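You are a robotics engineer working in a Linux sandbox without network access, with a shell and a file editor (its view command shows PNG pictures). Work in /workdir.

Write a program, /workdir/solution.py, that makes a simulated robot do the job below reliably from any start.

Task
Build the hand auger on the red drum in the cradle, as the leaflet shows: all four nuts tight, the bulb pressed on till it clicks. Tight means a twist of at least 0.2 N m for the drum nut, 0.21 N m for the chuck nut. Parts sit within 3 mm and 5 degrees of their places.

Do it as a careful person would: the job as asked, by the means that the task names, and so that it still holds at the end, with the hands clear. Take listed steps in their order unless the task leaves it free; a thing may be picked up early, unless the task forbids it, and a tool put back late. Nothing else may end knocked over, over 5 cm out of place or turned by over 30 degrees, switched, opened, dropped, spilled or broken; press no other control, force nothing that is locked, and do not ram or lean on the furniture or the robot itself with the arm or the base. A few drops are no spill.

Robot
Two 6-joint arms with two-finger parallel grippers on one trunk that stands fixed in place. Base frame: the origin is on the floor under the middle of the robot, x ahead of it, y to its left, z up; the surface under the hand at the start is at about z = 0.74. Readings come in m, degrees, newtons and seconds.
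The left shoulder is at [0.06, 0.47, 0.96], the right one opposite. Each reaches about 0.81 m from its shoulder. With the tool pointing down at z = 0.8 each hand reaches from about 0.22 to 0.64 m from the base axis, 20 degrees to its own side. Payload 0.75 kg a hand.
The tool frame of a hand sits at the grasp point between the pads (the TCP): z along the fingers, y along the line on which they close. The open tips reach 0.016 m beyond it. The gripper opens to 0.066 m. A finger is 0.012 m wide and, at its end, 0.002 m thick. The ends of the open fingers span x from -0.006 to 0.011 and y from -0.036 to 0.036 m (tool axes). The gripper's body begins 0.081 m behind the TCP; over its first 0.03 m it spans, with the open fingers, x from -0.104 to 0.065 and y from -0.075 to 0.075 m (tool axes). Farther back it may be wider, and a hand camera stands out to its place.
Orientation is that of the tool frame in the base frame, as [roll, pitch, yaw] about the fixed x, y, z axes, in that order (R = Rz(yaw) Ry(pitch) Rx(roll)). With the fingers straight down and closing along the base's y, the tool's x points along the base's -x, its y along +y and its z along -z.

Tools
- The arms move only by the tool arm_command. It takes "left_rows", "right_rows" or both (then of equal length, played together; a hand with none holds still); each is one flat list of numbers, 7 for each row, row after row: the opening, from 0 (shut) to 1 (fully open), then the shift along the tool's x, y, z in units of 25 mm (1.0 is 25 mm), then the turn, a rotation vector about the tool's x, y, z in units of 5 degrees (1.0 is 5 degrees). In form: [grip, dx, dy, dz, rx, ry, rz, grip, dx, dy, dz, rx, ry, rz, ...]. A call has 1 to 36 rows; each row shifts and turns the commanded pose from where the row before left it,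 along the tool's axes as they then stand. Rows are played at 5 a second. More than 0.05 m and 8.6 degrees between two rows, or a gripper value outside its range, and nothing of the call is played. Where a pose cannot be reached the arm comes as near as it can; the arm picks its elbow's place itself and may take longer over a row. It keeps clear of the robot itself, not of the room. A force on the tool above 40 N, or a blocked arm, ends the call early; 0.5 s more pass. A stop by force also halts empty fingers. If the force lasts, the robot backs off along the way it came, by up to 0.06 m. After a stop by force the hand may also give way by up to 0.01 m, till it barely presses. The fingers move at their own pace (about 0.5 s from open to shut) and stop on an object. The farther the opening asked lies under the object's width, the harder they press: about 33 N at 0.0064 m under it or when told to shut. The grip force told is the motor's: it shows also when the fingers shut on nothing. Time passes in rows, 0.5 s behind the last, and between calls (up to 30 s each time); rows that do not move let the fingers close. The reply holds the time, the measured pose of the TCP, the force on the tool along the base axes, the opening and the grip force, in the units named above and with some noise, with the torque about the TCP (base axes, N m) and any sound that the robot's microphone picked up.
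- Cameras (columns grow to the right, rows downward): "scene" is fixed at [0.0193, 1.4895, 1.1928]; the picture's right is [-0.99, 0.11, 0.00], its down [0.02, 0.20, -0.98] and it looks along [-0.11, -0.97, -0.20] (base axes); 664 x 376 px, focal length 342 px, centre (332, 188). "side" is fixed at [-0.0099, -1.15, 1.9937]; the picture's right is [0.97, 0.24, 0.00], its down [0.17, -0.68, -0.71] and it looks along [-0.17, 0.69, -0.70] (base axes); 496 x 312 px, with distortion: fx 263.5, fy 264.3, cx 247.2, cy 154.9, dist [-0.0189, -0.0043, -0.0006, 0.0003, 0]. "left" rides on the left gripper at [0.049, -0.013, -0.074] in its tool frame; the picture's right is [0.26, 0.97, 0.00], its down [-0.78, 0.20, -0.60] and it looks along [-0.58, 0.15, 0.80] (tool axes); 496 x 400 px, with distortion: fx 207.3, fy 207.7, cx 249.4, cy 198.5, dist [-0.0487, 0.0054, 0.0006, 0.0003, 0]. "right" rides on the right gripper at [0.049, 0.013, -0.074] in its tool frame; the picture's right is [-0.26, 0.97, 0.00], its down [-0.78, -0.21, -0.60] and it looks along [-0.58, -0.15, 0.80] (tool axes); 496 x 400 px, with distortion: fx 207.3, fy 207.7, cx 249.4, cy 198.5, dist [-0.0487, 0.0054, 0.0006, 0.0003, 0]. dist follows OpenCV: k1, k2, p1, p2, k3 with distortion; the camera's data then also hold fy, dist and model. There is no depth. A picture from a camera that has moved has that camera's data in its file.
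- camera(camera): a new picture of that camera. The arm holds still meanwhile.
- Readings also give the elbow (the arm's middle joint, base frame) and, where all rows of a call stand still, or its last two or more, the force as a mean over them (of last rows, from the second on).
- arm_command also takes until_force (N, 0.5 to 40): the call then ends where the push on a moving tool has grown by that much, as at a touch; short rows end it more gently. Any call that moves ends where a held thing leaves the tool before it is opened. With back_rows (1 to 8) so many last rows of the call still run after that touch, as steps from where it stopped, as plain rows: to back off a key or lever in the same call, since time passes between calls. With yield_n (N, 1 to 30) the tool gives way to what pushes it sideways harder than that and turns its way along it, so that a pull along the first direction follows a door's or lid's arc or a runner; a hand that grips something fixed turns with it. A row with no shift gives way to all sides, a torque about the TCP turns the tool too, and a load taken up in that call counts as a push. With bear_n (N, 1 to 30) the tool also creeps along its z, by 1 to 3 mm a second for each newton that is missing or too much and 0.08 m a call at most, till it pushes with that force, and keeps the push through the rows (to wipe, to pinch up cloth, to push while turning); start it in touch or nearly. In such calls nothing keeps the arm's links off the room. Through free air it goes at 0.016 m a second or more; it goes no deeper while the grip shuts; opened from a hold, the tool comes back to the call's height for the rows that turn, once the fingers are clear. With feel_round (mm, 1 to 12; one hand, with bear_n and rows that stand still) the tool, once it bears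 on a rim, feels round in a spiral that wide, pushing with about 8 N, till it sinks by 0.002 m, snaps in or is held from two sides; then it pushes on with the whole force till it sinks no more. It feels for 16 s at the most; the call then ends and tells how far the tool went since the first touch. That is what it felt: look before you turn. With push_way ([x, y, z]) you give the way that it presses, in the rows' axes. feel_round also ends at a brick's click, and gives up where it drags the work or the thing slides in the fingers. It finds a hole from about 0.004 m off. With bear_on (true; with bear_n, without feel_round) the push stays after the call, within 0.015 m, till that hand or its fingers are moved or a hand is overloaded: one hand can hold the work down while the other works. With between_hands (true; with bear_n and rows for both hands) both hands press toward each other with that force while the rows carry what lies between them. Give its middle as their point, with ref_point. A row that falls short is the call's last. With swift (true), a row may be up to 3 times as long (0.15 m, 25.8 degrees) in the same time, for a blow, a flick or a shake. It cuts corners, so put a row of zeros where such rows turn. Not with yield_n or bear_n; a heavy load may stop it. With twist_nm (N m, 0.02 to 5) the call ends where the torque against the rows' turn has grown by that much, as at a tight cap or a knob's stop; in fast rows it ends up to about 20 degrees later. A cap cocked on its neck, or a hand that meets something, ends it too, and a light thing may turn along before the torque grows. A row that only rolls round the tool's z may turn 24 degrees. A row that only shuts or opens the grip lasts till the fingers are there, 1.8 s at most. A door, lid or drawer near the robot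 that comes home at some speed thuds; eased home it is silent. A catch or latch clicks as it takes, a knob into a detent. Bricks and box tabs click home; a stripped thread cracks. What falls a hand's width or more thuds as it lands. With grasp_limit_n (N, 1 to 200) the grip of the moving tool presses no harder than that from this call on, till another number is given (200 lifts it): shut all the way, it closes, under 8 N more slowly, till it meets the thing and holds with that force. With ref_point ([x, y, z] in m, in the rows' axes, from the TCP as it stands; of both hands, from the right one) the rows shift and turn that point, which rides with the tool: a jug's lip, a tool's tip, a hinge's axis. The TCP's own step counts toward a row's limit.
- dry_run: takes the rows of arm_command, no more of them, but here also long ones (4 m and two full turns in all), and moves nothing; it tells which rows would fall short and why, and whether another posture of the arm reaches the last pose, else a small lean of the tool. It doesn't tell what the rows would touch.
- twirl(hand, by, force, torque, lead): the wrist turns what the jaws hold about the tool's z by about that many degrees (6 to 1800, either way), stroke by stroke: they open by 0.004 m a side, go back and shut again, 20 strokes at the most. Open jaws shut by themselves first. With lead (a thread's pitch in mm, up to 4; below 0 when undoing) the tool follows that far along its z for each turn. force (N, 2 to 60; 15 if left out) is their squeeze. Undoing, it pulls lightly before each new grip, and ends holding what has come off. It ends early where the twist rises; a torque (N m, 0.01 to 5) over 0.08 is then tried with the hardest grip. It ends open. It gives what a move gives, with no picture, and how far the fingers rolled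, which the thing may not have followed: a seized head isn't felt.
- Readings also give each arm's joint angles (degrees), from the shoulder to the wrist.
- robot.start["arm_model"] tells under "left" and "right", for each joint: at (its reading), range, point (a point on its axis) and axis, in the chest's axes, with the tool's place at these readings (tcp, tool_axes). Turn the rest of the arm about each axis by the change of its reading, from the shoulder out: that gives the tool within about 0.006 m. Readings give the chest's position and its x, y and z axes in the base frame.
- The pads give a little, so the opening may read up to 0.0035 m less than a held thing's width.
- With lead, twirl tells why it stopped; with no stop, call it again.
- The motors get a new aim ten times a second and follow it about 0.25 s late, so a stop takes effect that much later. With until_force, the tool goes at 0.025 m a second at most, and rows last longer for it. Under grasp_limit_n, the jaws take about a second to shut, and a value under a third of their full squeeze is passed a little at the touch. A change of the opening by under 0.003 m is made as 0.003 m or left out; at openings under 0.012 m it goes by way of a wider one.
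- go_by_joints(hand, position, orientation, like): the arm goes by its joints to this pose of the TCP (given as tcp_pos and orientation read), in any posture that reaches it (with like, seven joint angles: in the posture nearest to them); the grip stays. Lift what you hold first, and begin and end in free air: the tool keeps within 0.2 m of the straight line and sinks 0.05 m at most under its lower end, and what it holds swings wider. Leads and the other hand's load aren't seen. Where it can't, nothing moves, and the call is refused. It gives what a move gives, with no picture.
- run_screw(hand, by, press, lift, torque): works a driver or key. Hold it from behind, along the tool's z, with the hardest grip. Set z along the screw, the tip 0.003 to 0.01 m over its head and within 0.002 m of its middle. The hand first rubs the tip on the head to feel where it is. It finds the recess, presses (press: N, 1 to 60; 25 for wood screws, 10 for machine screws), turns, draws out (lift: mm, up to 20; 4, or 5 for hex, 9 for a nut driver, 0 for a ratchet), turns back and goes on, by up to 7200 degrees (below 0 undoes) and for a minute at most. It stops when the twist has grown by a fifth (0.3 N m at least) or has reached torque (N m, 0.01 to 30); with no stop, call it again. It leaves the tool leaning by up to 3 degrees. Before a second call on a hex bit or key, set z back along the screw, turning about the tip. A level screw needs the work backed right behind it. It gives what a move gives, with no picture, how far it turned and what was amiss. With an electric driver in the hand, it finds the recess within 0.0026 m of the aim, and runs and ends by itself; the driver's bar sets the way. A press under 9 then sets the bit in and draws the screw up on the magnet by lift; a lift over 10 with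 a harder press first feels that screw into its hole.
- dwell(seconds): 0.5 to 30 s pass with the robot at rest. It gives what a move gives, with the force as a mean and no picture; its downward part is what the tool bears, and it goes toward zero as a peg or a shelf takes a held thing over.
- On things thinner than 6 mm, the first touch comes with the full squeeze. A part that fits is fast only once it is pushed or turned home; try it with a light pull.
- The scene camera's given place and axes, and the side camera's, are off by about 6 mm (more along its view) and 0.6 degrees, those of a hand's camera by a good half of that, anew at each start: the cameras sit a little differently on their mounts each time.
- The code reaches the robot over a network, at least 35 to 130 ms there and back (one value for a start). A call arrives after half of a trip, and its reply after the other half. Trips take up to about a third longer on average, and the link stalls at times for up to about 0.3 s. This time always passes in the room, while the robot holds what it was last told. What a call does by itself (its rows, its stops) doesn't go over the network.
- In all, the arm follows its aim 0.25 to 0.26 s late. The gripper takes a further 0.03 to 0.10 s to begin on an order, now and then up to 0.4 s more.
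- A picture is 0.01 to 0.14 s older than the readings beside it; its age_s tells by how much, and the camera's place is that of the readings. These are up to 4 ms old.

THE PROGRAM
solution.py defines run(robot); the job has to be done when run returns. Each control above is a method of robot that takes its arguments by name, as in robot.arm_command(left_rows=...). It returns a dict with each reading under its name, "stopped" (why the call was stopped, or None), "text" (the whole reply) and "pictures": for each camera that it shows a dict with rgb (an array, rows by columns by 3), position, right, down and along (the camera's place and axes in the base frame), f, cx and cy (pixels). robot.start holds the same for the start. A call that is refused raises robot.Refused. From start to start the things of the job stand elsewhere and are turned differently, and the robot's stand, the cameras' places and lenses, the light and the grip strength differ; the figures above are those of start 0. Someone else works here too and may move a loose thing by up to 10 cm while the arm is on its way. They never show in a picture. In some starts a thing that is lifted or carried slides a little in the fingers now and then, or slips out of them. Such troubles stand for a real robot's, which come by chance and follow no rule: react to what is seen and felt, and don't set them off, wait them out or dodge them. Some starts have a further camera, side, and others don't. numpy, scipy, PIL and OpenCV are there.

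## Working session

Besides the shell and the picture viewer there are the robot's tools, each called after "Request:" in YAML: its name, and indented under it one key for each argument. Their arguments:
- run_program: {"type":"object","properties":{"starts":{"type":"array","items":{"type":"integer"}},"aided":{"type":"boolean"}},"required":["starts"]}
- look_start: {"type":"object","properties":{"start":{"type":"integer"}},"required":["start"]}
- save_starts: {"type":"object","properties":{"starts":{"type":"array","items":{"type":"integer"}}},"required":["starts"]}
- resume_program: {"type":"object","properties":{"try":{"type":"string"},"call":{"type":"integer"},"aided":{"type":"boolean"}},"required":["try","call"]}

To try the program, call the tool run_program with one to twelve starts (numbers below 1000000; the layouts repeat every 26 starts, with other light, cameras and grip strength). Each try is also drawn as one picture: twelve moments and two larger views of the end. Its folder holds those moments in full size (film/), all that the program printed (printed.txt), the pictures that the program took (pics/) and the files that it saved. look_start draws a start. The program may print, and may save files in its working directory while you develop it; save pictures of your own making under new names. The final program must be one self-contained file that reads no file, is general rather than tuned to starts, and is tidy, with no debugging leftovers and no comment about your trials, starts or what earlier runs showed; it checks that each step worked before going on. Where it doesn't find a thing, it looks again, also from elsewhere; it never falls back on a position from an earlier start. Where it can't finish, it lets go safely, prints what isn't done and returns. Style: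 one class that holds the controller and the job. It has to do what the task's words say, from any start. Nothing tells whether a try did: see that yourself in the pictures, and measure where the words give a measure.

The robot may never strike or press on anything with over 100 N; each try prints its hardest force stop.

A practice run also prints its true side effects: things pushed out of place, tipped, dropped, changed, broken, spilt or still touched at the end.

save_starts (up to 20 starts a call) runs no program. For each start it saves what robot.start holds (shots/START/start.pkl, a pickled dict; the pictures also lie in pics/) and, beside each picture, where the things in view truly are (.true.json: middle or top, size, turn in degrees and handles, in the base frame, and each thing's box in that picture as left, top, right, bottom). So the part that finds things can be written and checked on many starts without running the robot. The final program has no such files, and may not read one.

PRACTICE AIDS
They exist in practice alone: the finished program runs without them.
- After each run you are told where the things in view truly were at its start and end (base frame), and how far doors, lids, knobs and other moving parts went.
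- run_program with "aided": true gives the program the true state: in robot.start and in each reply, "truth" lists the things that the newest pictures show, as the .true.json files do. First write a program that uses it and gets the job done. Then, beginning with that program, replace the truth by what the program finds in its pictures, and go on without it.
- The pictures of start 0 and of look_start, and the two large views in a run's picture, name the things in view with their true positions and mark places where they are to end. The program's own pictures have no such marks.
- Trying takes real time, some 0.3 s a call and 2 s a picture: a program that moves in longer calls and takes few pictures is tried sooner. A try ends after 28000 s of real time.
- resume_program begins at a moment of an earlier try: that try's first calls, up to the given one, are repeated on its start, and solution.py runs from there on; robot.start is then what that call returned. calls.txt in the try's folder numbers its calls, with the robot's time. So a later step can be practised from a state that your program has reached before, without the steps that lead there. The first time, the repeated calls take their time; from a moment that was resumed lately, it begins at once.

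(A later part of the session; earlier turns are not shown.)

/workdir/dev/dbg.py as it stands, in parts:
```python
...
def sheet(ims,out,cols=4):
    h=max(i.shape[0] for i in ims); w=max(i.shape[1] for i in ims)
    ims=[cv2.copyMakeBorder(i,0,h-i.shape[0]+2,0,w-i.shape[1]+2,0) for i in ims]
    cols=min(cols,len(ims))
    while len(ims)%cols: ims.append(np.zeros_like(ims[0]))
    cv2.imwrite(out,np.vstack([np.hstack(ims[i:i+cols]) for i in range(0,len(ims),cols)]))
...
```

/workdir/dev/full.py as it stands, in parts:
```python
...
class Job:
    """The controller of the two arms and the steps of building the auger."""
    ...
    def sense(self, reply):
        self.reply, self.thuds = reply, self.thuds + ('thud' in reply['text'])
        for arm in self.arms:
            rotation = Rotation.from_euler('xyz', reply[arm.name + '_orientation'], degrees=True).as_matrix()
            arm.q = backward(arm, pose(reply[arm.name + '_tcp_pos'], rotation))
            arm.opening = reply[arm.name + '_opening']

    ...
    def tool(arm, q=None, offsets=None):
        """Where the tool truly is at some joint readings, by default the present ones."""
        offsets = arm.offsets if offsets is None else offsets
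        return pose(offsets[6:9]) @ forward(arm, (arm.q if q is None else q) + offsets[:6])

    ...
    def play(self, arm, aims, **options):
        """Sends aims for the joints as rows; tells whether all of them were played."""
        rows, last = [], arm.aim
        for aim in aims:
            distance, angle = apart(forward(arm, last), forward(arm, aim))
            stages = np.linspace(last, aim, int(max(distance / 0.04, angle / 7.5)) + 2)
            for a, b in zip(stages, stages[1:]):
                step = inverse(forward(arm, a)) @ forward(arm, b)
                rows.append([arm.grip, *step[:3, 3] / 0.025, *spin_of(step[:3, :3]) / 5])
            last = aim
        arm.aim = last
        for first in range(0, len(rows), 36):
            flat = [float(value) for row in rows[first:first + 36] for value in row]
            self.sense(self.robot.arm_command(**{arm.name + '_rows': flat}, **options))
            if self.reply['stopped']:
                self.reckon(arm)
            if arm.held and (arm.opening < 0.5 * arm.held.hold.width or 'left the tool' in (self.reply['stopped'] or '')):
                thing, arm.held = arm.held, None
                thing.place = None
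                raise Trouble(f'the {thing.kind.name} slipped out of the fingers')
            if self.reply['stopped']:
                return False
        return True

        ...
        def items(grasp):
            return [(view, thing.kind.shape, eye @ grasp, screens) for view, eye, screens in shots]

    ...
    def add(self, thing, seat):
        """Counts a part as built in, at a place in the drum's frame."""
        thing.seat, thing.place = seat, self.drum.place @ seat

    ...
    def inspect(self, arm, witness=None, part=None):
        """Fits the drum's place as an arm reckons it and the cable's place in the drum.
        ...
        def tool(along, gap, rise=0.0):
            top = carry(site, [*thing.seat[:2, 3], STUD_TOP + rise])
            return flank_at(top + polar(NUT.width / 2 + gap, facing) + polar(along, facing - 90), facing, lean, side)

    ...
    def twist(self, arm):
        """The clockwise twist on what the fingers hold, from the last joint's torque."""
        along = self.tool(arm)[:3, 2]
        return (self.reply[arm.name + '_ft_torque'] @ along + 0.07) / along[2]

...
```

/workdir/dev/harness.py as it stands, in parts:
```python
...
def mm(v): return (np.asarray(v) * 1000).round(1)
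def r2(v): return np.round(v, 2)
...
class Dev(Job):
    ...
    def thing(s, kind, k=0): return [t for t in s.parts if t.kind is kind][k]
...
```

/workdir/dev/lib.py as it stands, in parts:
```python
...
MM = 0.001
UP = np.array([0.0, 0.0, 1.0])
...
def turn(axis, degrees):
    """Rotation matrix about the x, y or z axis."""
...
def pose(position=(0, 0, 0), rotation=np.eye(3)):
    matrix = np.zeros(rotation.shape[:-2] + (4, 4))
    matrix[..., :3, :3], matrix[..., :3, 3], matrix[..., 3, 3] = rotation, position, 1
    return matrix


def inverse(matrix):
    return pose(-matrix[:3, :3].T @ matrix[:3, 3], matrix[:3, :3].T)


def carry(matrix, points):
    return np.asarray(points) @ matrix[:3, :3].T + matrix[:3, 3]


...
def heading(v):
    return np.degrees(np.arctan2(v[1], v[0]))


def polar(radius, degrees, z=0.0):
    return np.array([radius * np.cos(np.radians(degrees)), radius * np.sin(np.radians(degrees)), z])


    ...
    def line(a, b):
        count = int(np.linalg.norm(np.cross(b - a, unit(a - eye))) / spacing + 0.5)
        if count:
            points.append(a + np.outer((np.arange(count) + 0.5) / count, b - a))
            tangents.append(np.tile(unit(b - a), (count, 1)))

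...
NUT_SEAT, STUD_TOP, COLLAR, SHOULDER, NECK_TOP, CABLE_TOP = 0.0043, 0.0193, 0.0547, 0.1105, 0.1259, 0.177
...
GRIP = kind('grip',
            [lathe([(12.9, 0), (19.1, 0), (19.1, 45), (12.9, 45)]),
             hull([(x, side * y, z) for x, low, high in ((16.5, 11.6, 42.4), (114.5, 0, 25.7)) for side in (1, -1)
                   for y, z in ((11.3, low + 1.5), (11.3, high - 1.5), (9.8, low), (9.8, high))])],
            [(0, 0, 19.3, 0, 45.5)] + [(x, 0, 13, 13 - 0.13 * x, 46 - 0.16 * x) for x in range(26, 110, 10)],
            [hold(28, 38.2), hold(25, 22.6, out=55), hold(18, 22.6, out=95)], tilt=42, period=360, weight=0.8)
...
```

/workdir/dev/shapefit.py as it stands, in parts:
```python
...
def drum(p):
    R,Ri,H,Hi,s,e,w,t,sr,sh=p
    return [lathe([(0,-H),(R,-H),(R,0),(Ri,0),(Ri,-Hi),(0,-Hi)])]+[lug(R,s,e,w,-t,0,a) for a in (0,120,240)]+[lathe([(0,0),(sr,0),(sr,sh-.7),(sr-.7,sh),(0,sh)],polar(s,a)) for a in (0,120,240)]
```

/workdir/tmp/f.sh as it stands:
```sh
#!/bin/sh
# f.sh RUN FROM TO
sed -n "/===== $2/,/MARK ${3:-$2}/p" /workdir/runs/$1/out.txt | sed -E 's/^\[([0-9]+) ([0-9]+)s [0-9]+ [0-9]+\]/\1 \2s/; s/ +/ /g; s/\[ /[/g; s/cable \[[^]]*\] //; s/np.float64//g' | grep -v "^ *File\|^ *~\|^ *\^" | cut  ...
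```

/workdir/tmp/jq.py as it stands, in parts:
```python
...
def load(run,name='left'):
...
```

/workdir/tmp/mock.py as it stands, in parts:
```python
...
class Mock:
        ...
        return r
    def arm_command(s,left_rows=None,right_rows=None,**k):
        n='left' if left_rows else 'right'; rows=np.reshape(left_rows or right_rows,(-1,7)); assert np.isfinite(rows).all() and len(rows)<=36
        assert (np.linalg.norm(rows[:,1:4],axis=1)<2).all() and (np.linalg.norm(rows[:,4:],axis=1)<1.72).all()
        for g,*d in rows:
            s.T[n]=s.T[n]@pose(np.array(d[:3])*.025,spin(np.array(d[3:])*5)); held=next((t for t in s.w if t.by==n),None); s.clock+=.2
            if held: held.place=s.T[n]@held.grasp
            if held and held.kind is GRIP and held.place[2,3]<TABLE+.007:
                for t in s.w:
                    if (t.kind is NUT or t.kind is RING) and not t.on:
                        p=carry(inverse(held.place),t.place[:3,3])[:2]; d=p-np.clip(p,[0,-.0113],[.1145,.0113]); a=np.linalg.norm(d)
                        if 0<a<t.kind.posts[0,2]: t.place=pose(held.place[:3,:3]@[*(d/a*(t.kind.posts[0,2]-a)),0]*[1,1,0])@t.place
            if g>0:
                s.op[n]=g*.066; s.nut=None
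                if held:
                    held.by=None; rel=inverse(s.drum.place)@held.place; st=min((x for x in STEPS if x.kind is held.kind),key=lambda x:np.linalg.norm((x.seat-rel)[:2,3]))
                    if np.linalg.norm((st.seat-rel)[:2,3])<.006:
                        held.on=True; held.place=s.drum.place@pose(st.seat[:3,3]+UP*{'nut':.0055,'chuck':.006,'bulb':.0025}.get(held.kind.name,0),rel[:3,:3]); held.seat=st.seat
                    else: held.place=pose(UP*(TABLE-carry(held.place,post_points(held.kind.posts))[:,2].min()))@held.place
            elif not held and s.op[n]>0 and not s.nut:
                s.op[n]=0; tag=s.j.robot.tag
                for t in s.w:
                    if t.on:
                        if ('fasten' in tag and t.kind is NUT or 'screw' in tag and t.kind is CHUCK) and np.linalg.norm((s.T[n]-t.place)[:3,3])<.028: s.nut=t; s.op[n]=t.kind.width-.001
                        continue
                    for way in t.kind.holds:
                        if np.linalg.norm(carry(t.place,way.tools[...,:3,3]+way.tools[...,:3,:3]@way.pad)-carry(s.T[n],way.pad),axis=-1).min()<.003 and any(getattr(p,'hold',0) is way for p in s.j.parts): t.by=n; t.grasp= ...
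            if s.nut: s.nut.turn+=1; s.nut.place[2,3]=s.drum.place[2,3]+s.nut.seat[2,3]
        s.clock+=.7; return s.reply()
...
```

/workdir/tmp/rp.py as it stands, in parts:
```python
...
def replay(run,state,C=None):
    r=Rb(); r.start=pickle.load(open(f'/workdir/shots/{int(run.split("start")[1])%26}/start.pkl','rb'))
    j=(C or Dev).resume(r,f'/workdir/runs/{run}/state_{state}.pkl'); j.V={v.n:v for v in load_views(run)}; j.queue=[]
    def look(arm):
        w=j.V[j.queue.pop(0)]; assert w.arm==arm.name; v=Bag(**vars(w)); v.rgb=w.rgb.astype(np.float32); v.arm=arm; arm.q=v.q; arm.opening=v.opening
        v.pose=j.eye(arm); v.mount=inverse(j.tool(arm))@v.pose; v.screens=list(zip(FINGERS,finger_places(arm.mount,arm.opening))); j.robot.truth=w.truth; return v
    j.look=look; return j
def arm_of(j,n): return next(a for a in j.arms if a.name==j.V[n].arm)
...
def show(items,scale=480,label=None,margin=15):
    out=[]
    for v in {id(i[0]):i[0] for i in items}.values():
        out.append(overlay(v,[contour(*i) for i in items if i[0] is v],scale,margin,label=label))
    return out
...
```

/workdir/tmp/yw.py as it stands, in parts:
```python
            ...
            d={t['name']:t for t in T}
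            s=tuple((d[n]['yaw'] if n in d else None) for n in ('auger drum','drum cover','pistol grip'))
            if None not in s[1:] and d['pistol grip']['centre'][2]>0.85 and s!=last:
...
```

View /workdir/tmp/v.png

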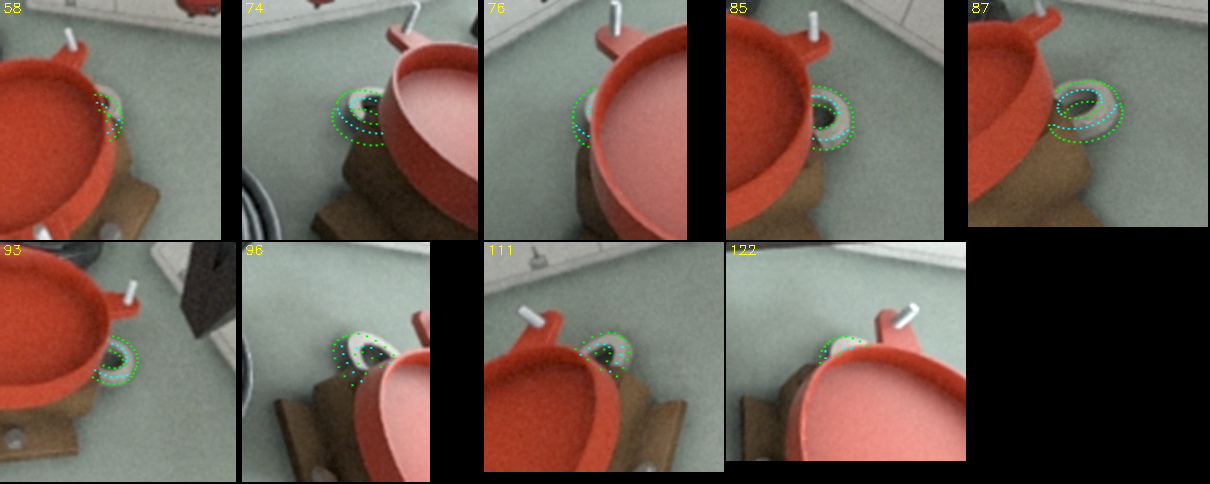

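```bash
cd /workdir; cat tmp/nuts.py; python3 tmp/nuts.py 054_start107 054_start104 054_start105 054_start106 054_start115 054_start109 | cut -c1-220; sh tmp/f.sh 054_start107 08 08 200
```

```text
import pickle, numpy as np, sys, re
for run in sys.argv[1:]:
    L=pickle.load(open(f'/workdir/runs/{run}/log.pkl','rb')); out=open(f'/workdir/runs/{run}/out.txt').read()
    seq={0:[],1:[],2:[],3:[]}; c0=None; G=max(max(e['r'].get('left_grip_force',0),e['r'].get('right_grip_force',0)) for e in L)
    for e in L:
        T=e['r'].get('truth')
        if e['name']!='camera' or not T: continue
        for t in T:
            if t['name']=='auger drum' and c0 is None: c0=np.array(t['centre'][:2])-[.012,0]
        for t in T:
            if t['name']=='drum nut' and .805<t['centre'][2]<.823 and c0 is not None:
                d=np.array(t['centre'][:2])-c0; seq[int(round(np.degrees(np.arctan2(d[1],d[0]))/120))%3].append((e['tag'][:2],round(t['centre'][2]*1000),t['yaw']))
    for k in range(3):
        m=re.search(r'===== %02dfasten(.*?)(MARK|Stopped)'%(8+k), out, re.S)
        if not m or not seq[k]: continue
        s=m.group(1); P=re.findall(r'plan pinch (\S+)(.*)', s)[:2]; w=int(float(P[1][0])+1.5<float(P[0][0]))
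        W=re.findall(r'wrench \[([^\]]*)\] idle \[[^\]]*\] (\S+)', s); tw=[np.array(a.split(),float) for a,b in W]
        if not tw: continue
        rolled=[y for t,z,y in seq[k] if t<'%02d'%(8+k)][-1]; d=lambda y:round((y-seq[k][0][2]+180)%360-180)
        print(run[:3],run[9:],k,'G%.0f'%G,'push' if w else 'deep',re.sub(r' +',' ',P[w][1]),'z',seq[k][-1][1],'D',d(rolled),d(seq[k][-1][2]),'n',len(W),'med %.2f max %.2f'%(np.median(np.concatenate(tw[1:] or tw)),max(map(max,tw))),'open',' '.join('%.1f'%(1000*float(b)) for a,b in W))
054 107 0 G29 deep  right 16 [22. 4.] lean 29 z 814 D -10 -14 n 5 med 0.34 max 0.59 open 25.4 27.1 27.1 24.4 25.7
054 107 1 G29 deep  left 25 [-38. -65.] lean 0 z 814 D -9 -28 n 4 med 0.21 max 0.31 open 23.8 23.8 23.8 23.4
054 107 2 G29 deep  right 25 [65. 38.] lean 0 z 814 D -11 -28 n 4 med 0.20 max 0.29 open 23.4 23.4 23.4 23.8
054 104 0 G27 deep  left 16 [ -4. -25.] lean -29 z 814 D -4 -23 n 4 med 0.22 max 0.38 open 24.0 24.0 23.6 23.6
054 104 1 G27 deep  left 25 [-44. -71.] lean 0 z 814 D -9 -29 n 4 med 0.23 max 0.37 open 23.6 23.8 23.6 23.6
054 104 2 G27 deep  right 25 [68. 41.] lean 0 z 814 D -6 -31 n 4 med 0.21 max 0.31 open 23.6 23.8 23.8 23.8
054 105 0 G23 deep  left 16 [ -7. -34.] lean -29 z 814 D -3 -22 n 3 med 0.29 max 0.44 open 24.1 24.1 24.2
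054 105 1 G23 deep  left 25 [-55. -82.] lean 0 z 814 D -5 -27 n 4 med 0.20 max 0.30 open 23.8 23.9 23.8 23.8
054 105 2 G23 deep  left 0 [ -88. -115.] lean 0 z 814 D -9 -25 n 3 med 0.23 max 0.31 open 23.6 23.5 23.5
054 106 0 G34 deep  left 16 [ -4. -25.] lean -29 z 814 D -12 -23 n 4 med 0.31 max 0.52 open 23.8 23.0 23.8 22.1
054 106 1 G34 deep  left 25 [-53. -80.] lean 0 z 814 D -5 -35 n 4 med 0.33 max 0.48 open 23.6 23.6 23.6 23.8
054 106 2 G34 deep  right 25 [68. 41.] lean 0 z 814 D -9 -35 n 4 med 0.31 max 0.43 open 23.6 23.6 23.4 23.6
054 115 0 G33 deep  left 0 [35. 8.] lean 0 z 814 D -92 -115 n 3 med 0.40 max 0.41 open 23.5 23.5 23.5
054 115 1 G33 deep  left 25 [-57. -84.] lean 0 z 814 D -9 -31 n 4 med 0.32 max 0.50 open 23.8 23.8 23.8 23.2
054 115 2 G33 deep  left 0 [ -87. -114.] lean 0 z 814 D -12 -30 n 3 med 0.27 max 0.39 open 23.5 23.5 23.5
054 109 0 G29 deep  left 0 [33. 6.] lean 0 z 814 D -9 -29 n 3 med 0.32 max 0.41 open 23.8 23.6 23.8
054 109 1 G29 deep  left 25 [-65. -92.] lean 0 z 814 D -4 -28 n 4 med 0.27 max 0.53 open 23.6 23.4 23.6 23.6
054 109 2 G29 deep  right 25 [78. 51.] lean 0 z 814 D -7 -33 n 4 med 0.22 max 0.28 open 23.4 23.4 23.6 23.6
402 1128s ===== 08fasten_nut nut
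402 1128s plan pinch 5.73 right 16 [22. 4.] lean 29
402 1128s plan pinch 4.71 left 45 [-41. -68.] lean -29
410 1149s inspect [2.1 -0.3 -0.2] [-0.1 0.1 0.3] [0.96 0. 0.9 ] seat 3.9 ([0.558, 0.001, 0.814], -163.0, 0)
417 1162s wrench [0.12 0.25 0.56] idle [-0.13 -0.07] 0.0254
420 1165s inspect [2.3 -0.4 -0.3] [-0.1 0.1 -0.2] [0.95 0. 0.86] seat 3.9 ([0.559, 0.0, 0.814], -165.0, 0)
428 1178s wrench [0.34 0.45] idle [-0.13 -0.07] 0.0271
431 1182s inspect [2.1 -1.1 -0.3] [-0.1 0.1 -0.6] [0.97 0. 0.86] seat 3.9 ([0.558, -0.001, 0.814], -166.0, 0)
439 1195s wrench [0.3 0.43] idle [-0.13 -0.07] 0.0271
442 1198s inspect [2.3 -1.2 -0.5] [-0.1 0.1 -1. ] [0.97 0. 0.89] seat 4.0 ([0.558, -0.002, 0.814], -166.0, 0)
448 1211s wrench [0.29 0.42] idle [-0.13 -0.07] 0.0244
451 1214s inspect [2.2 -1.1 -0.4] [-0.1 0.1 -1.2] [0.97 0. 0.9 ] seat 3.9 ([0.558, -0.002, 0.814], -168.0, 0)
460 1228s wrench [0.26 0.24 0.59] idle [-0.13 -0.07] 0.0257
462 1231s MARK 08
```

```bash
cd /workdir; python3 tmp/nuts.py $(ls runs | grep -E "^0(4[5-9]|5[0-4])_") 2>/dev/null > tmp/nn.txt; grep -v "lean 0 " tmp/nn.txt | awk '{print $2%26, $0}' | sort -n | cut -c1-150; echo; grep "lean 0 " tmp/nn.txt | awk '{for(i=1;i<=NF;i++) if($i=="D") print $(i+2)-$(i+1), $(i+2)}' | sort -n | tr '\n' ';'
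```

```text
0 048 26 0 G26 push  left 45 [-73. -91.] z 814 D -4 -25 n 5 med 0.12 max 0.34 open 23.4 23.7 23.7 23.7 23.8
0 048 26 1 G26 deep  left 0 [115. 88.] z 814 D -10 -21 n 3 med 0.17 max 0.36 open 23.5 21.5 21.8
0 048 26 2 G26 deep  right 25 [71. 44.] z 814 D -5 -28 n 3 med 0.24 max 0.32 open 23.7 23.8 23.8
2 048 28 0 G28 push  left 45 [-73. -94.] z 814 D -2 -22 n 3 med 0.09 max 0.36 open 23.5 12.4 22.3
2 048 28 1 G28 deep  left 0 [97. 70.] z 814 D -7 -24 n 3 med 0.22 max 0.36 open 23.5 23.6 21.4
2 048 28 2 G28 deep  right 25 [74. 47.] z 814 D -7 -28 n 1 med 0.26 max 0.29 open 23.6
3 048 29 0 G34 push  right 45 [91. 73.] z 814 D -10 -28 n 3 med 0.29 max 0.54 open 23.2 23.2 23.2
3 048 29 1 G34 deep  left 0 [103. 76.] z 814 D -7 -28 n 3 med 0.22 max 0.40 open 22.1 23.2 21.6
3 048 29 2 G34 deep  right 0 [-67. -94.] z 814 D -5 -29 n 3 med 0.29 max 0.45 open 23.8 23.6 18.4
3 049 55 0 G31 push  left 45 [-74. -92.] z 814 D -12 -24 n 4 med 0.20 max 0.42 open 23.4 22.4 22.2 23.4
3 049 55 1 G31 deep  left 0 [103. 76.] z 814 D -7 -30 n 5 med 0.14 max 0.32 open 23.3 21.8 21.6 21.7 22.1
3 049 55 2 G31 deep  right 0 [-67. -94.] z 814 D -9 -23 n 3 med 0.20 max 0.39 open 23.2 21.6 23.6
5 049 31 0 G26 deep  left 0 [33. 6.] z 814 D -7 -19 n 4 med 0.20 max 0.36 open 21.6 21.6 21.6 23.6
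5 049 31 1 G26 deep  left 0 [94. 67.] z 814 D 6 -18 n 3 med 0.14 max 0.31 open 23.6 21.6 20.8
5 049 31 2 G26 deep  left 0 [ -87. -114.] z 814 D -3 -20 n 3 med 0.22 max 0.34 open 23.6 22.8 22.8
6 048 6 0 G34 deep  left 0 [34. 7.] z 814 D -4 -27 n 3 med 0.30 max 0.39 open 22.9 21.6 23.4
6 048 6 1 G34 deep  left 0 [122. 95.] z 814 D -5 -26 n 3 med 0.33 max 0.42 open 23.0 23.6 23.6
6 048 6 2 G34 deep  left 0 [ -88. -115.] z 814 D 0 -29 n 1 med 0.30 max 0.34 open 23.4
7 049 33 0 G34 push  left 32 [ -82. -109.] z 814 D -2 -28 n 4 med 0.24 max 0.31 open 23.5 23.3 23.3 23.5
7 049 33 1 G34 deep  left 0 [96. 69.] z 814 D -7 -29 n 3 med 0.33 max 0.42 open 23.3 23.5 23.5
7 049 33 2 G34 deep  left 0 [ -89. -116.] z 814 D -10 -29 n 3 med 0.29 max 0.37 open 23.5 23.5 21.2
8 049 34 0 G30 push  left 32 [ -79. -106.] z 814 D -4 -29 n 5 med 0.23 max 0.32 open 23.4 23.4 23.4 23.4 23.8
8 049 34 1 G30 deep  left 0 [96. 69.] z 814 D -8 -26 n 3 med 0.31 max 0.41 open 23.4 23.8 23.8
8 049 34 2 G30 deep  right 25 [74. 47.] z 814 D -5 -31 n 4 med 0.26 max 0.37 open 23.4 23.8 23.8 23.8
8 052 86 0 G34 deep  left 0 [ 14. -10.] lean -21 z 814 D -7 -36 n 4 med 0.41 max 0.46 open 24.4 24.4 24.2 24.2
9 048 35 0 G31 deep  left 8 [39. 12.] z 814 D -2 -25 n 3 med 0.26 max 0.36 open 23.5 23.3 23.5
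9 048 35 1 G31 deep  left 0 [116. 89.] z 814 D -3 -21 n 3 med 0.23 max 0.37 open 23.3 22.7 21.1
9 048 35 2 G31 deep  left 0 [ -86. -113.] z 814 D -4 -27 n 3 med 0.22 max 0.36 open 23.5 23.3 21.1
10 052 88 0 G34 deep  right 0 [ 13. -14.] lean 21 z 814 D -8 -29 n 3 med 0.26 max 0.50 open 25.6 24.4 24.5
11 050 63 0 G34 deep  left 0 [35. 8.] z 814 D -2 -31 n 3 med 0.34 max 0.37 open 23.5 23.5 23.5
11 050 63 1 G34 deep  left 25 [-57. -84.] z 814 D -10 -30 n 4 med 0.36 max 0.39 open 23.8 23.2 23.5 23.5
11 050 63 2 G34 deep  left 0 [ -87. -114.] z 814 D -9 -32 n 3 med 0.30 max 0.37 open 23.5 23.5 23.5
13 048 39 0 G34 push  left 39 [ -73. -100.] z 814 D -3 -25 n 3 med 0.26 max 0.37 open 23.4 23.4 23.4
13 048 39 1 G34 deep  left 0 [95. 68.] z 814 D -7 -27 n 3 med 0.25 max 0.40 open 23.1 21.6 23.4
13 052 91 0 G29 deep  left 16 [ -7. -34.] lean -29 z 814 D -7 -29 n 3 med 0.29 max 0.42 open 23.8 23.1 23.5
14 050 66 0 G34 push  left 39 [ -75. -102.] z 814 D -3 -31 n 4 med 0.21 max 0.42 open 23.2 20.5 23.4 23.6
14 050 66 1 G34 deep  left 25 [-50. -77.] z 814 D -7 -30 n 4 med 0.26 max 0.38 open 23.6 23.6 23.6 23.6
14 050 66 2 G34 deep  left 0 [ -87. -114.] z 814 D -11 -35 n 3 med 0.30 max 0.42 open 23.6 23.6 23.6
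15 049 41 0 G26 push  left 32 [ -79. -106.] z 814 D -4 -29 n 7 med 0.20 max 0.33 open 23.6 23.6 23.6 23.6 23.6 23.6 23.6
15 049 41 1 G26 deep  left 0 [96. 69.] z 814 D -16 -25 n 3 med 0.26 max 0.39 open 23.6 23.6 21.5
15 049 41 2 G26 deep  left 0 [ -89. -116.] z 814 D -10 -27 n 3 med 0.22 max 0.35 open 23.2 21.6 23.6
15 052 93 0 G28 deep  left 0 [ 14. -13.] lean -21 z 814 D -4 -27 n 5 med 0.20 max 0.40 open 24.2 24.2 24.3 24.3 24.2
16 049 42 0 G34 push  left 45 [-73. -85.] z 814 D -9 -26 n 7 med 0.15 max 0.37 open 23.3 22.7 23.1 23.3 23.1 22.3 23.3
16 049 42 1 G34 deep  left 0 [96. 69.] z 814 D 138 -28 n 9 med 0.06 max 0.38 open 23.5 23.5 23.7 23.5 23.3 23.5 23.5 23.5 23.1
16 049 42 2 G34 deep  right 25 [74. 47.] z 814 D -8 -30 n 4 med 0.23 max 0.34 open 23.5 23.5 23.5 23.5
17 050 69 0 G32 push  left 45 [-73. -91.] z 814 D 0 -24 n 5 med 0.14 max 0.32 open 22.3 23.2 22.9 23.5 22.6
17 050 69 1 G32 deep  left 25 [-50. -77.] z 814 D -10 -32 n 4 med 0.27 max 0.36 open 23.8 23.8 23.8 23.8
17 050 69 2 G32 deep  right 25 [68. 41.] z 814 D -12 -33 n 4 med 0.25 max 0.36 open 23.8 23.8 23.8 23.5
17 052 95 0 G34 deep  left 16 [ -4. -25.] lean -29 z 814 D -4 -33 n 4 med 0.29 max 0.43 open 23.9 23.6 23.8 23.8
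18 050 70 0 G34 deep  left 8 [33. 12.] z 814 D 11 -1 n 3 med 0.35 max 0.43 open 23.8 23.4 23.4
18 050 70 1 G34 deep  left 25 [-61. -88.] z 817 D -30 -3 n 39 med 0.02 max 0.21 open 23.4 23.8 23.4 23.8 23.4 23.4 23.8 23.4 23.8 23.4 23.4 23.8 23.4 
18 052 96 0 G34 deep  left 0 [ -0. -27.] lean -21 z 814 D -8 -29 n 3 med 0.46 max 0.47 open 24.4 24.4 24.4
19 050 71 0 G34 push  left 45 [-73. -94.] z 814 D -10 -28 n 4 med 0.11 max 0.37 open 23.4 23.2 20.2 22.9
19 050 71 1 G34 deep  left 25 [-38. -65.] z 814 D -12 -35 n 4 med 0.30 max 0.40 open 23.6 23.6 23.8 23.6
19 050 71 2 G34 deep  right 25 [65. 38.] z 814 D -9 -32 n 4 med 0.26 max 0.41 open 23.6 23.6 23.6 23.8
19 052 97 0 G27 deep  left 16 [ -4. -22.] lean -29 z 814 D -14 -35 n 5 med 0.28 max 0.41 open 24.0 24.0 24.1 24.1 24.3
20 049 46 0 G28 push  left 45 [-74. -89.] z 815 D -131 143 n 7 med 0.14 max 0.29 open 23.8 23.5 23.5 23.5 23.5 23.5 23.5
20 049 46 1 G28 deep  left 25 [-47. -74.] z 814 D -6 -34 n 7 med 0.19 max 0.31 open 23.8 23.8 23.5 23.5 23.5 23.5 23.5
20 049 46 2 G28 deep  right 0 [-67. -94.] z 814 D -7 -24 n 3 med 0.23 max 0.32 open 23.5 23.5 23.5
20 052 98 0 G34 deep  right 16 [22. 4.] lean 29 z 814 D -15 -25 n 5 med 0.32 max 0.69 open 24.8 25.5 27.1 24.4 24.4
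21 050 73 0 G27 push  left 45 [-74. -83.] z 814 D -4 -10 n 10 med 0.11 max 0.43 open 23.4 23.4 23.4 23.4 23.4 19.7 19.5 23.4 23.4 20.2
21 050 73 1 G27 deep  left 25 [-37. -64.] z 814 D -7 -27 n 5 med 0.18 max 0.29 open 23.5 23.5 23.5 23.4 23.5
21 050 73 2 G27 deep  right 25 [68. 41.] z 814 D -8 -29 n 4 med 0.25 max 0.37 open 23.7 23.9 23.8 23.7
21 052 99 0 G34 push  left 45 [-41. -59.] lean -29 z 814 D -11 -35 n 8 med 0.02 max 0.50 open 26.7 26.7 25.6 25.3 25.4 25.6 25.1 25.0
22 050 74 0 G23 push  left 39 [-72. -96.] z 814 D -7 -24 n 7 med 0.12 max 0.32 open 19.4 5.4 23.5 22.4 23.8 22.7 22.7
22 050 74 1 G23 deep  left 25 [-54. -81.] z 814 D -8 -28 n 4 med 0.22 max 0.36 open 23.8 24.0 23.8 23.8
22 050 74 2 G23 deep  left 0 [ -87. -114.] z 814 D -14 -30 n 3 med 0.23 max 0.33 open 23.8 24.0 24.0
22 052 100 0 G34 deep  left 16 [ -6. -33.] lean -29 z 814 D -10 -40 n 3 med 0.28 max 0.51 open 23.8 24.1 23.8
23 050 75 0 G26 push  left 39 [ -73. -100.] z 814 D -8 -36 n 4 med 0.25 max 0.42 open 23.5 23.7 23.5 23.5
23 050 75 1 G26 deep  left 25 [-58. -85.] z 814 D -13 -28 n 4 med 0.21 max 0.36 open 23.7 23.7 23.7 23.7
23 050 75 2 G26 deep  right 25 [71. 44.] z 814 D -12 -30 n 4 med 0.21 max 0.32 open 23.5 23.7 23.7 23.7
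24 050 76 0 G34 push  left 45 [-74. -89.] z 814 D -16 -31 n 7 med 0.18 max 0.90 open 23.4 23.4 23.6 23.4 23.6 23.4 22.4
24 050 76 1 G34 deep  left 25 [-38. -65.] z 814 D -10 -34 n 4 med 0.28 max 0.35 open 23.4 23.4 23.4 23.4
24 050 76 2 G34 deep  right 25 [79. 52.] z 814 D -11 -35 n 4 med 0.29 max 0.42 open 23.6 23.8 23.6 23.6

-37 -37;-29 -35;-28 -37;-28 -38;-27 -34;-27 -35;-27 -37;-27 -37;-26 -33;-26 -34;-26 -35;-25 -35;-25 -36;-23 -32;-23 -33;-19 -29;-18 -30;-18 -33;-17 -30;-12 -28;
```

```bash
cd /workdir; cat > tmp/q3.py <<'E'
from rp import *
import zlib
for run in sys.argv[1:]:
    L=pickle.load(open(f'/workdir/runs/{run}/log.pkl','rb'))
    j=replay(run,'08'); nut=j.parts[2]; top=carry(j.drum.place,[*nut.seat[:2,3],STUD_TOP]); print(run, mm(top)); prev=1; line=''
    out=open(f'/workdir/runs/{run}/out.txt').read(); import re
    ins={int(a):np.array(b.split(),float) for a,b in re.findall(r'\[(\d+) [^\]]*\]\s+inspect \[([^\]]*)\]',out)}; sh=0
    for e in L:
        if e['n'] in ins: sh=ins[e['n']]*MM
        if not e['tag'].startswith('08') or e['name']!='arm_command': continue
        arm=j.arms['right_rows' in e['kw']]; rows=e['kw'][arm.name+'_rows']; j.sense(e['r']); g=rows[-7]
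        if g==0:
            T=j.tool(arm); d=carry(inverse(T),top+sh-UP*.0047)
            if prev>0: line+=f'\n  lean {np.degrees(np.arcsin(T[2,1])):.1f} nutmid in tool {mm(d)}:'
            line+=f' {arm.opening*1000:.1f}/{d[2]*1000:.1f}/{Job.twist(j,arm):.2f}'
        prev=g
    print(line[1:])
E
cd tmp; python3 q3.py 054_start107 052_start98 054_start104 054_start105 054_start106 052_start97 052_start100 052_start88 052_start96
```

```text
054_start107 [557.6  -2.5 822.4]
  lean -0.1 nutmid in tool [-252.9 -474.4  237.3]: 0.0/237.3/-0.05
  lean 28.9 nutmid in tool [2.1 2.3 8.1]: 26.1/8.1/-0.04 25.7/8.3/-0.01 25.4/8.8/0.17 25.4/9.2/0.49
  lean 29.4 nutmid in tool [-0.3  3.   6.3]: 27.7/6.3/-0.12 27.1/7.1/0.21 27.1/7.4/0.37
  lean 29.3 nutmid in tool [0.3 3.8 6.2]: 27.7/6.2/-0.13 27.7/6.6/0.17 27.1/7.1/0.35
  lean 29.3 nutmid in tool [0.4 2.4 9. ]: 26.1/9.0/-0.03 24.4/11.1/0.17 24.4/11.4/0.34
  lean 29.2 nutmid in tool [1.3 3.8 7.9]: 27.1/7.9/-0.06 26.7/8.6/0.13 26.1/9.1/0.16 25.7/9.3/0.53
052_start98 [555.3  -7.  822.6]
  lean -0.2 nutmid in tool [-254.6 -475.6  236.1]: 0.0/236.1/-0.06
  lean 29.1 nutmid in tool [1.6 2.6 8.5]: 25.3/8.5/-0.11 25.0/9.5/-0.03 24.8/9.8/0.26 24.8/9.9/0.52
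  lean 29.3 nutmid in tool [0.5 3.5 7.5]: 26.2/7.5/-0.05 26.0/8.3/0.26 25.3/8.5/0.20 25.5/9.0/0.62
  lean 29.3 nutmid in tool [-1.9  4.8  3.9]: 29.3/3.9/-0.09 27.8/6.0/-0.03 27.0/6.5/0.15 27.1/6.5/0.55
  lean 29.2 nutmid in tool [0.8 3.6 8.4]: 26.2/8.4/-0.05 25.6/9.2/0.05 24.6/10.3/0.28 24.4/10.5/0.48
  lean 28.9 nutmid in tool [1.3 3.4 9. ]: 26.0/9.0/-0.11 24.8/10.2/0.07 24.4/10.5/0.31
054_start104 [607.7 101.7 822.5]
  lean -29.5 nutmid in tool [ 2.1 -1.1 12. ]: 24.0/12.0/-0.08 24.0/11.7/0.16 24.0/11.4/0.22
  lean -29.5 nutmid in tool [ 3.7 -0.1 13. ]: 23.2/13.0/-0.00 0.0/20.6/-0.16
  lean -29.2 nutmid in tool [ 2.2 -4.1 10.9]: 25.6/10.9/-0.39 24.8/12.1/-0.21 24.4/12.3/0.04 24.0/12.2/0.11 23.6/12.2/0.16 23.6/12.1/0.19
  lean -29.3 nutmid in tool [ 2.5 -2.2 12.3]: 24.4/12.3/-0.23 24.0/12.6/-0.01 24.0/12.7/0.16 23.8/12.5/0.13 23.6/12.7/0.18 23.6/12.1/0.30
054_start105 [602.  147.7 822.3]
  lean -29.0 nutmid in tool [ 1.7 -1.3  8.2]: 26.3/8.2/-0.23 25.0/10.0/-0.19 24.1/10.2/0.04 24.1/10.1/0.04 24.1/10.0/0.14 24.1/9.8/0.23 24.1/9.6/0.25
  lean -29.2 nutmid in tool [ 1.7 -0.6  8.5]: 26.2/8.5/-0.24 24.5/10.1/0.05 24.3/9.9/0.07 24.1/10.1/0.15 24.1/9.9/0.28
  lean -29.2 nutmid in tool [1.5 0.4 8.9]: 25.9/8.9/-0.30 24.4/10.0/-0.01 24.2/10.1/0.03 24.0/10.1/0.14 24.2/10.1/0.20
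054_start106 [603.6 100.6 822.6]
  lean -28.9 nutmid in tool [ 2.6 -1.2  9.4]: 27.0/9.4/-0.13 23.9/11.4/-0.04 23.9/11.3/0.20 23.8/11.2/0.37
  lean -29.6 nutmid in tool [ 3.8  0.6 11.4]: 24.1/11.4/-0.09 23.8/11.5/-0.06 23.8/11.5/0.03 23.6/11.4/0.24 23.0/11.7/0.30
  lean -29.0 nutmid in tool [ 1.4 -0.5  8.2]: 27.5/8.2/-0.28 26.8/8.8/-0.10 23.9/10.8/-0.02 23.9/10.6/0.24 23.8/10.7/0.33
  lean -29.4 nutmid in tool [ 3.3  1.3 11.2]: 23.9/11.2/-0.08 23.2/11.8/0.15 23.4/11.9/0.13 22.7/12.4/0.23 22.1/12.7/0.38
052_start97 [557.    4.1 822.7]
  lean -29.3 nutmid in tool [ 1.  -2.2 10.1]: 25.7/10.1/-0.25 24.0/11.2/-0.01 24.0/10.8/0.16 24.1/10.9/0.23 24.0/10.8/0.15
  lean -29.0 nutmid in tool [ 2.2 -1.7  9.5]: 25.5/9.5/-0.33 24.3/10.9/-0.04 24.1/10.4/0.18 24.0/10.5/0.25 24.0/10.2/0.20
  lean -28.9 nutmid in tool [ 1.4 -1.1  7.7]: 26.9/7.7/-0.27 25.8/9.1/-0.15 24.8/10.3/-0.05 24.5/9.9/0.14 24.1/9.4/0.13
  lean -29.2 nutmid in tool [ 2.  -0.3  9.5]: 25.3/9.5/-0.34 24.3/10.3/0.13 24.3/9.7/0.19 24.5/9.8/0.07 24.1/9.9/0.26
  lean -29.3 nutmid in tool [3.7 1.3 9.5]: 24.1/9.5/-0.17 24.1/9.6/0.20 24.3/9.7/0.32
052_start100 [609.2 151.1 822.2]
  lean -29.1 nutmid in tool [2.1 0.6 9.7]: 25.5/9.7/-0.47 23.8/11.0/-0.01 23.8/10.6/0.09 23.8/10.5/0.16 23.8/10.4/0.25
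  lean -29.2 nutmid in tool [3.4 0.3 9.9]: 25.5/9.9/-0.37 24.1/10.8/0.12 24.1/10.7/0.12 24.1/10.8/0.23 24.1/10.4/0.35
  lean -29.1 nutmid in tool [ 0.7 -0.1  8.7]: 26.4/8.7/-0.12 24.1/10.7/-0.05 23.8/10.8/0.33
052_start88 [556.3 -95.2 822.6]
  lean 21.1 nutmid in tool [-2.2  3.   6.5]: 25.3/6.5/-0.19 25.2/6.5/0.01 25.2/6.8/0.12 25.6/7.1/0.43
  lean 21.3 nutmid in tool [1.5 2.1 9.4]: 24.6/9.4/-0.14 24.6/9.5/0.18 24.6/9.4/0.16 24.6/9.5/0.20 24.5/9.5/0.24 24.4/9.5/0.16 24.4/9.6/0.14
  lean 21.4 nutmid in tool [0.4 2.2 9.1]: 24.4/9.1/-0.11 24.5/8.9/0.36
052_start96 [555.5 146.1 822. ]
  lean -21.5 nutmid in tool [ 1.7  0.2 12.1]: 24.6/12.1/-0.05 24.6/12.0/0.13 24.6/12.0/0.18 24.6/12.1/0.26 24.4/11.8/0.27 24.4/11.9/0.28
  lean -21.5 nutmid in tool [ 2.   1.3 11. ]: 24.4/11.0/-0.10 24.4/10.6/0.32
  lean -21.3 nutmid in tool [ 1.4  1.3 11.3]: 24.4/11.3/-0.09 24.4/11.5/0.33
```

```bash
cd /workdir/tmp; python3 - <<'E'
s=open('q3.py').read()
s=s.replace("        if g==0:\n            T=j.tool(arm); d=carry(inverse(T),top+sh-UP*.0047)\n            if prev>0: line+=f'\\n  lean {np.degrees(np.arcsin(T[2,1])):.1f} nutmid in tool {mm(d)}:'\n            line+=f' {arm.opening*1000:.1f}/{d[2]*1000:.1f}/{Job.twist(j,arm):.2f}'",
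"        T=j.tool(arm); d=carry(inverse(T),top+sh-UP*.0047)\n        if g==0 and prev>0 and d[2]<.03: line+=f'  {mm(last[1:])}>{mm(d[1:])} {arm.opening*1000:.1f};'\n        last=d")
open('q4.py','w').write(s)
E
python3 q4.py 054_start107 052_start98 054_start104 054_start105 054_start106 052_start97 052_start100 052_start88 052_start96 052_start91 052_start95 052_start86 052_start93 052_start99| sed 's/  */ /g'
```

```text
054_start107 [557.6 -2.5 822.4]
 [3.6 8.7]>[2.3 8.1] 26.1; [4.2 6.7]>[3. 6.3] 27.7; [4.8 6.4]>[3.8 6.2] 27.7; [5.1 9.7]>[2.4 9. ] 26.1; [5.5 8.1]>[3.8 7.9] 27.1;
052_start98 [555.3 -7. 822.6]
 [3.6 8.8]>[2.6 8.5] 25.3; [4.4 8.3]>[3.5 7.5] 26.2; [5.8 3.9]>[4.8 3.9] 29.3; [3.5 9.5]>[3.6 8.4] 26.2; [4.7 9. ]>[3.4 9. ] 26.0;
054_start104 [607.7 101.7 822.5]
 [-1.8 11.8]>[-1.1 12. ] 24.0; [ 0.5 13. ]>[-0.1 13. ] 23.2; [-4.2 11.3]>[-4.1 10.9] 25.6; [-2.5 12.3]>[-2.2 12.3] 24.4;
054_start105 [602. 147.7 822.3]
 [-1.2 8.5]>[-1.3 8.2] 26.3; [-0.4 8.9]>[-0.6 8.5] 26.2; [0.8 9.1]>[0.4 8.9] 25.9;
054_start106 [603.6 100.6 822.6]
 [-1.5 9.4]>[-1.2 9.4] 27.0; [ 0.3 11.8]>[ 0.6 11.4] 24.1; [0.2 9.5]>[-0.5 8.2] 27.5; [ 1. 11.4]>[ 1.3 11.2] 23.9;
052_start97 [557. 4.1 822.7]
 [-3. 9.8]>[-2.2 10.1] 25.7; [-1.4 9.4]>[-1.7 9.5] 25.5; [-1.6 7.7]>[-1.1 7.7] 26.9; [-0.2 9.5]>[-0.3 9.5] 25.3; [1.6 9.7]>[1.3 9.5] 24.1;
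052_start100 [609.2 151.1 822.2]
 [ 1. 10.]>[0.6 9.7] 25.5; [0. 9.9]>[0.3 9.9] 25.5; [-0.3 8.9]>[-0.1 8.7] 26.4;
052_start88 [556.3 -95.2 822.6]
 [5.8 7.6]>[3. 6.5] 25.3; [5. 9.6]>[2.1 9.4] 24.6; [5.4 9.3]>[2.2 9.1] 24.4;
052_start96 [555.5 146.1 822. ]
 [ 0.3 12.4]>[ 0.2 12.1] 24.6; [ 1.3 11.5]>[ 1.3 11. ] 24.4; [ 1. 11.4]>[ 1.3 11.3] 24.4;
052_start91 [553.2 50.4 822.4]
 [-2.4 8.8]>[-2.2 8.6] 26.2; [ 0.4 10.3]>[ 0.4 10. ] 24.1; [1.3 9.9]>[1.3 9.8] 24.1;
052_start95 [608.1 105.8 822.5]
 [-1.7 10.1]>[-2.1 10.2] 25.2; [ 1. 11.8]>[ 0.6 10.9] 23.8; [0.7 8.8]>[0.4 8.7] 25.4; [ 0.1 10.9]>[ 1.1 10.9] 24.1;
052_start86 [558.4 99.7 822.6]
 [-2.7 9.6]>[-1.8 10.7] 24.4; [-0.7 10.2]>[-0.3 10.3] 24.4; [-0.1 11.8]>[ 0.1 11.8] 24.2; [ 1.9 11. ]>[ 1.6 10.7] 23.9;
052_start93 [558.2 100.8 822.4]
 [ 0.5 12.1]>[ 0.5 11.7] 24.5; [-0.5 11. ]>[-0. 10.6] 24.8; [ 2.5 13.3]>[ 2. 12.9] 24.6; [ 2.6 14.1]>[-1. 16.3] 16.1; [-1.4 7.5]>[-1.5 7.5] 28.3;
052_start99 [605.7 47.2 822.7]
 [-4.2 9.3]>[-1. 8.1] 26.7; [-4.3 9.9]>[-3. 9.2] 26.7; [-3.8 9.3]>[-1.5 8.6] 26.9; [-5.2 11. ]>[-3.2 10.3] 26.7; [-4.3 9.4]>[-2. 8.4] 27.0; [-4.2 8.7]>[-3. 8.3] 27.5; [-4.6 10.5]>[-3. 9.8] 27.0; [-5. 11.]>[-1.9 10.1] 27.0;
```

```bash
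cd /workdir/tmp; cat > q5.py <<'E'
from rp import *
import re
ims=[]
for run in sys.argv[1:]:
    j=replay(run,'17'); g=j.thing(GRIP); n=[k for k,v in j.V.items() if v.tag.startswith('18')][0]
    s0=g.seat.copy(); res=[]
    tr=[t for t in j.V[n].truth if t['name']=='pistol grip'][0]; dr=[t['yaw'] for t in j.V[n].truth if t['name']=='auger drum']
    so=sys.stdout; sys.stdout=open('/dev/null','w')
    for d in (0,-3,-6,3,6):
        j.add(g,s0@pose(rotation=turn('z',d))); j.queue=[n]; f=j.inspect(arm_of(j,n),part=g)
        res.append(f'{heading(g.seat[:3,0]):.1f}({f.scores[-1]:.2f})')
        if d in (0,-6) and len(ims)<4: ims+=show(f.items,420,f'{run} {d}')
    sys.stdout=so
    c=np.array(tr['centre'][:2]); cov=[np.array(t['centre'][:2])-polar(.012,t['yaw']+90)[:2] for t in j.V[n].truth if t['name']=='drum cover']
    print(run,'truth',tr['yaw'],'by centre',cov and round(heading(np.r_[c-cov[0],0]),1),'drum',dr,'believed drum yaw',r2(heading(j.drum.place[:3,0])),'site',r2(f.x[5]),'prior',r2(heading(s0[:3,0])),*res)
sheet(ims,'v.png',4)
E
python3 q5.py 054_start109 054_start119 054_start104 054_start105 054_start107 054_start110 054_start111 054_start113 054_start115 054_start116 | sed 's/np.float64//g'
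```

```text
054_start109 truth -116.0 by centre -115.8 drum [-92.0] believed drum yaw -0.58 site -1.82 prior -111.07 -111.7(0.56) -114.7(0.68) -115.0(0.68) -111.5(0.56) -111.3(0.57)
054_start119 truth -116.0 by centre -115.4 drum [-92.0] believed drum yaw 0.06 site -1.89 prior -110.18 -112.3(0.87) -113.5(0.82) -114.2(0.79) -111.3(0.87) -109.3(0.79)
054_start104 truth -112.0 by centre -113.0 drum [-92.0] believed drum yaw 0.25 site -1.68 prior -110.91 -112.1(0.80) -112.3(0.80) -112.4(0.77) -110.4(0.77) -108.1(0.81)
054_start105 truth -116.0 by centre -115.4 drum [-92.0] believed drum yaw 0.16 site -1.54 prior -112.94 -115.1(0.82) -115.5(0.81) -115.8(0.78) -114.8(0.82) -114.5(0.80)
054_start107 truth -113.0 by centre -111.6 drum [-92.0] believed drum yaw 0.11 site -1.96 prior -110.7 -111.2(0.79) -111.2(0.79) -111.2(0.78) -111.1(0.78) -103.3(0.38)
054_start110 truth -110.0 by centre -110.3 drum [-92.0] believed drum yaw 0.09 site -1.69 prior -110.06 -110.2(0.87) -110.4(0.84) -110.6(0.83) -109.9(0.88) -109.6(0.88)
054_start111 truth -115.0 by centre -114.0 drum [-91.0] believed drum yaw -0.08 site -1.27 prior -112.1 -115.6(0.82) -115.9(0.80) -116.1(0.80) -115.3(0.82) -115.1(0.83)
054_start113 truth -113.0 by centre -112.8 drum [-92.0] believed drum yaw 0.17 site -1.84 prior -109.99 -112.3(0.90) -112.4(0.89) -112.6(0.89) -112.1(0.90) -110.8(0.80)
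054_start115 truth -113.0 by centre -112.8 drum [-92.0] believed drum yaw 0.66 site -1.84 prior -111.84 -112.3(0.75) -112.9(0.77) -113.2(0.76) -108.8(0.67) -108.5(0.67)
054_start116 truth -112.0 by centre -111.6 drum [-91.0] believed drum yaw 0.69 site -1.64 prior -112.72 -112.4(0.74) -112.6(0.74) -112.7(0.74) -112.2(0.78) -109.7(0.73)
```

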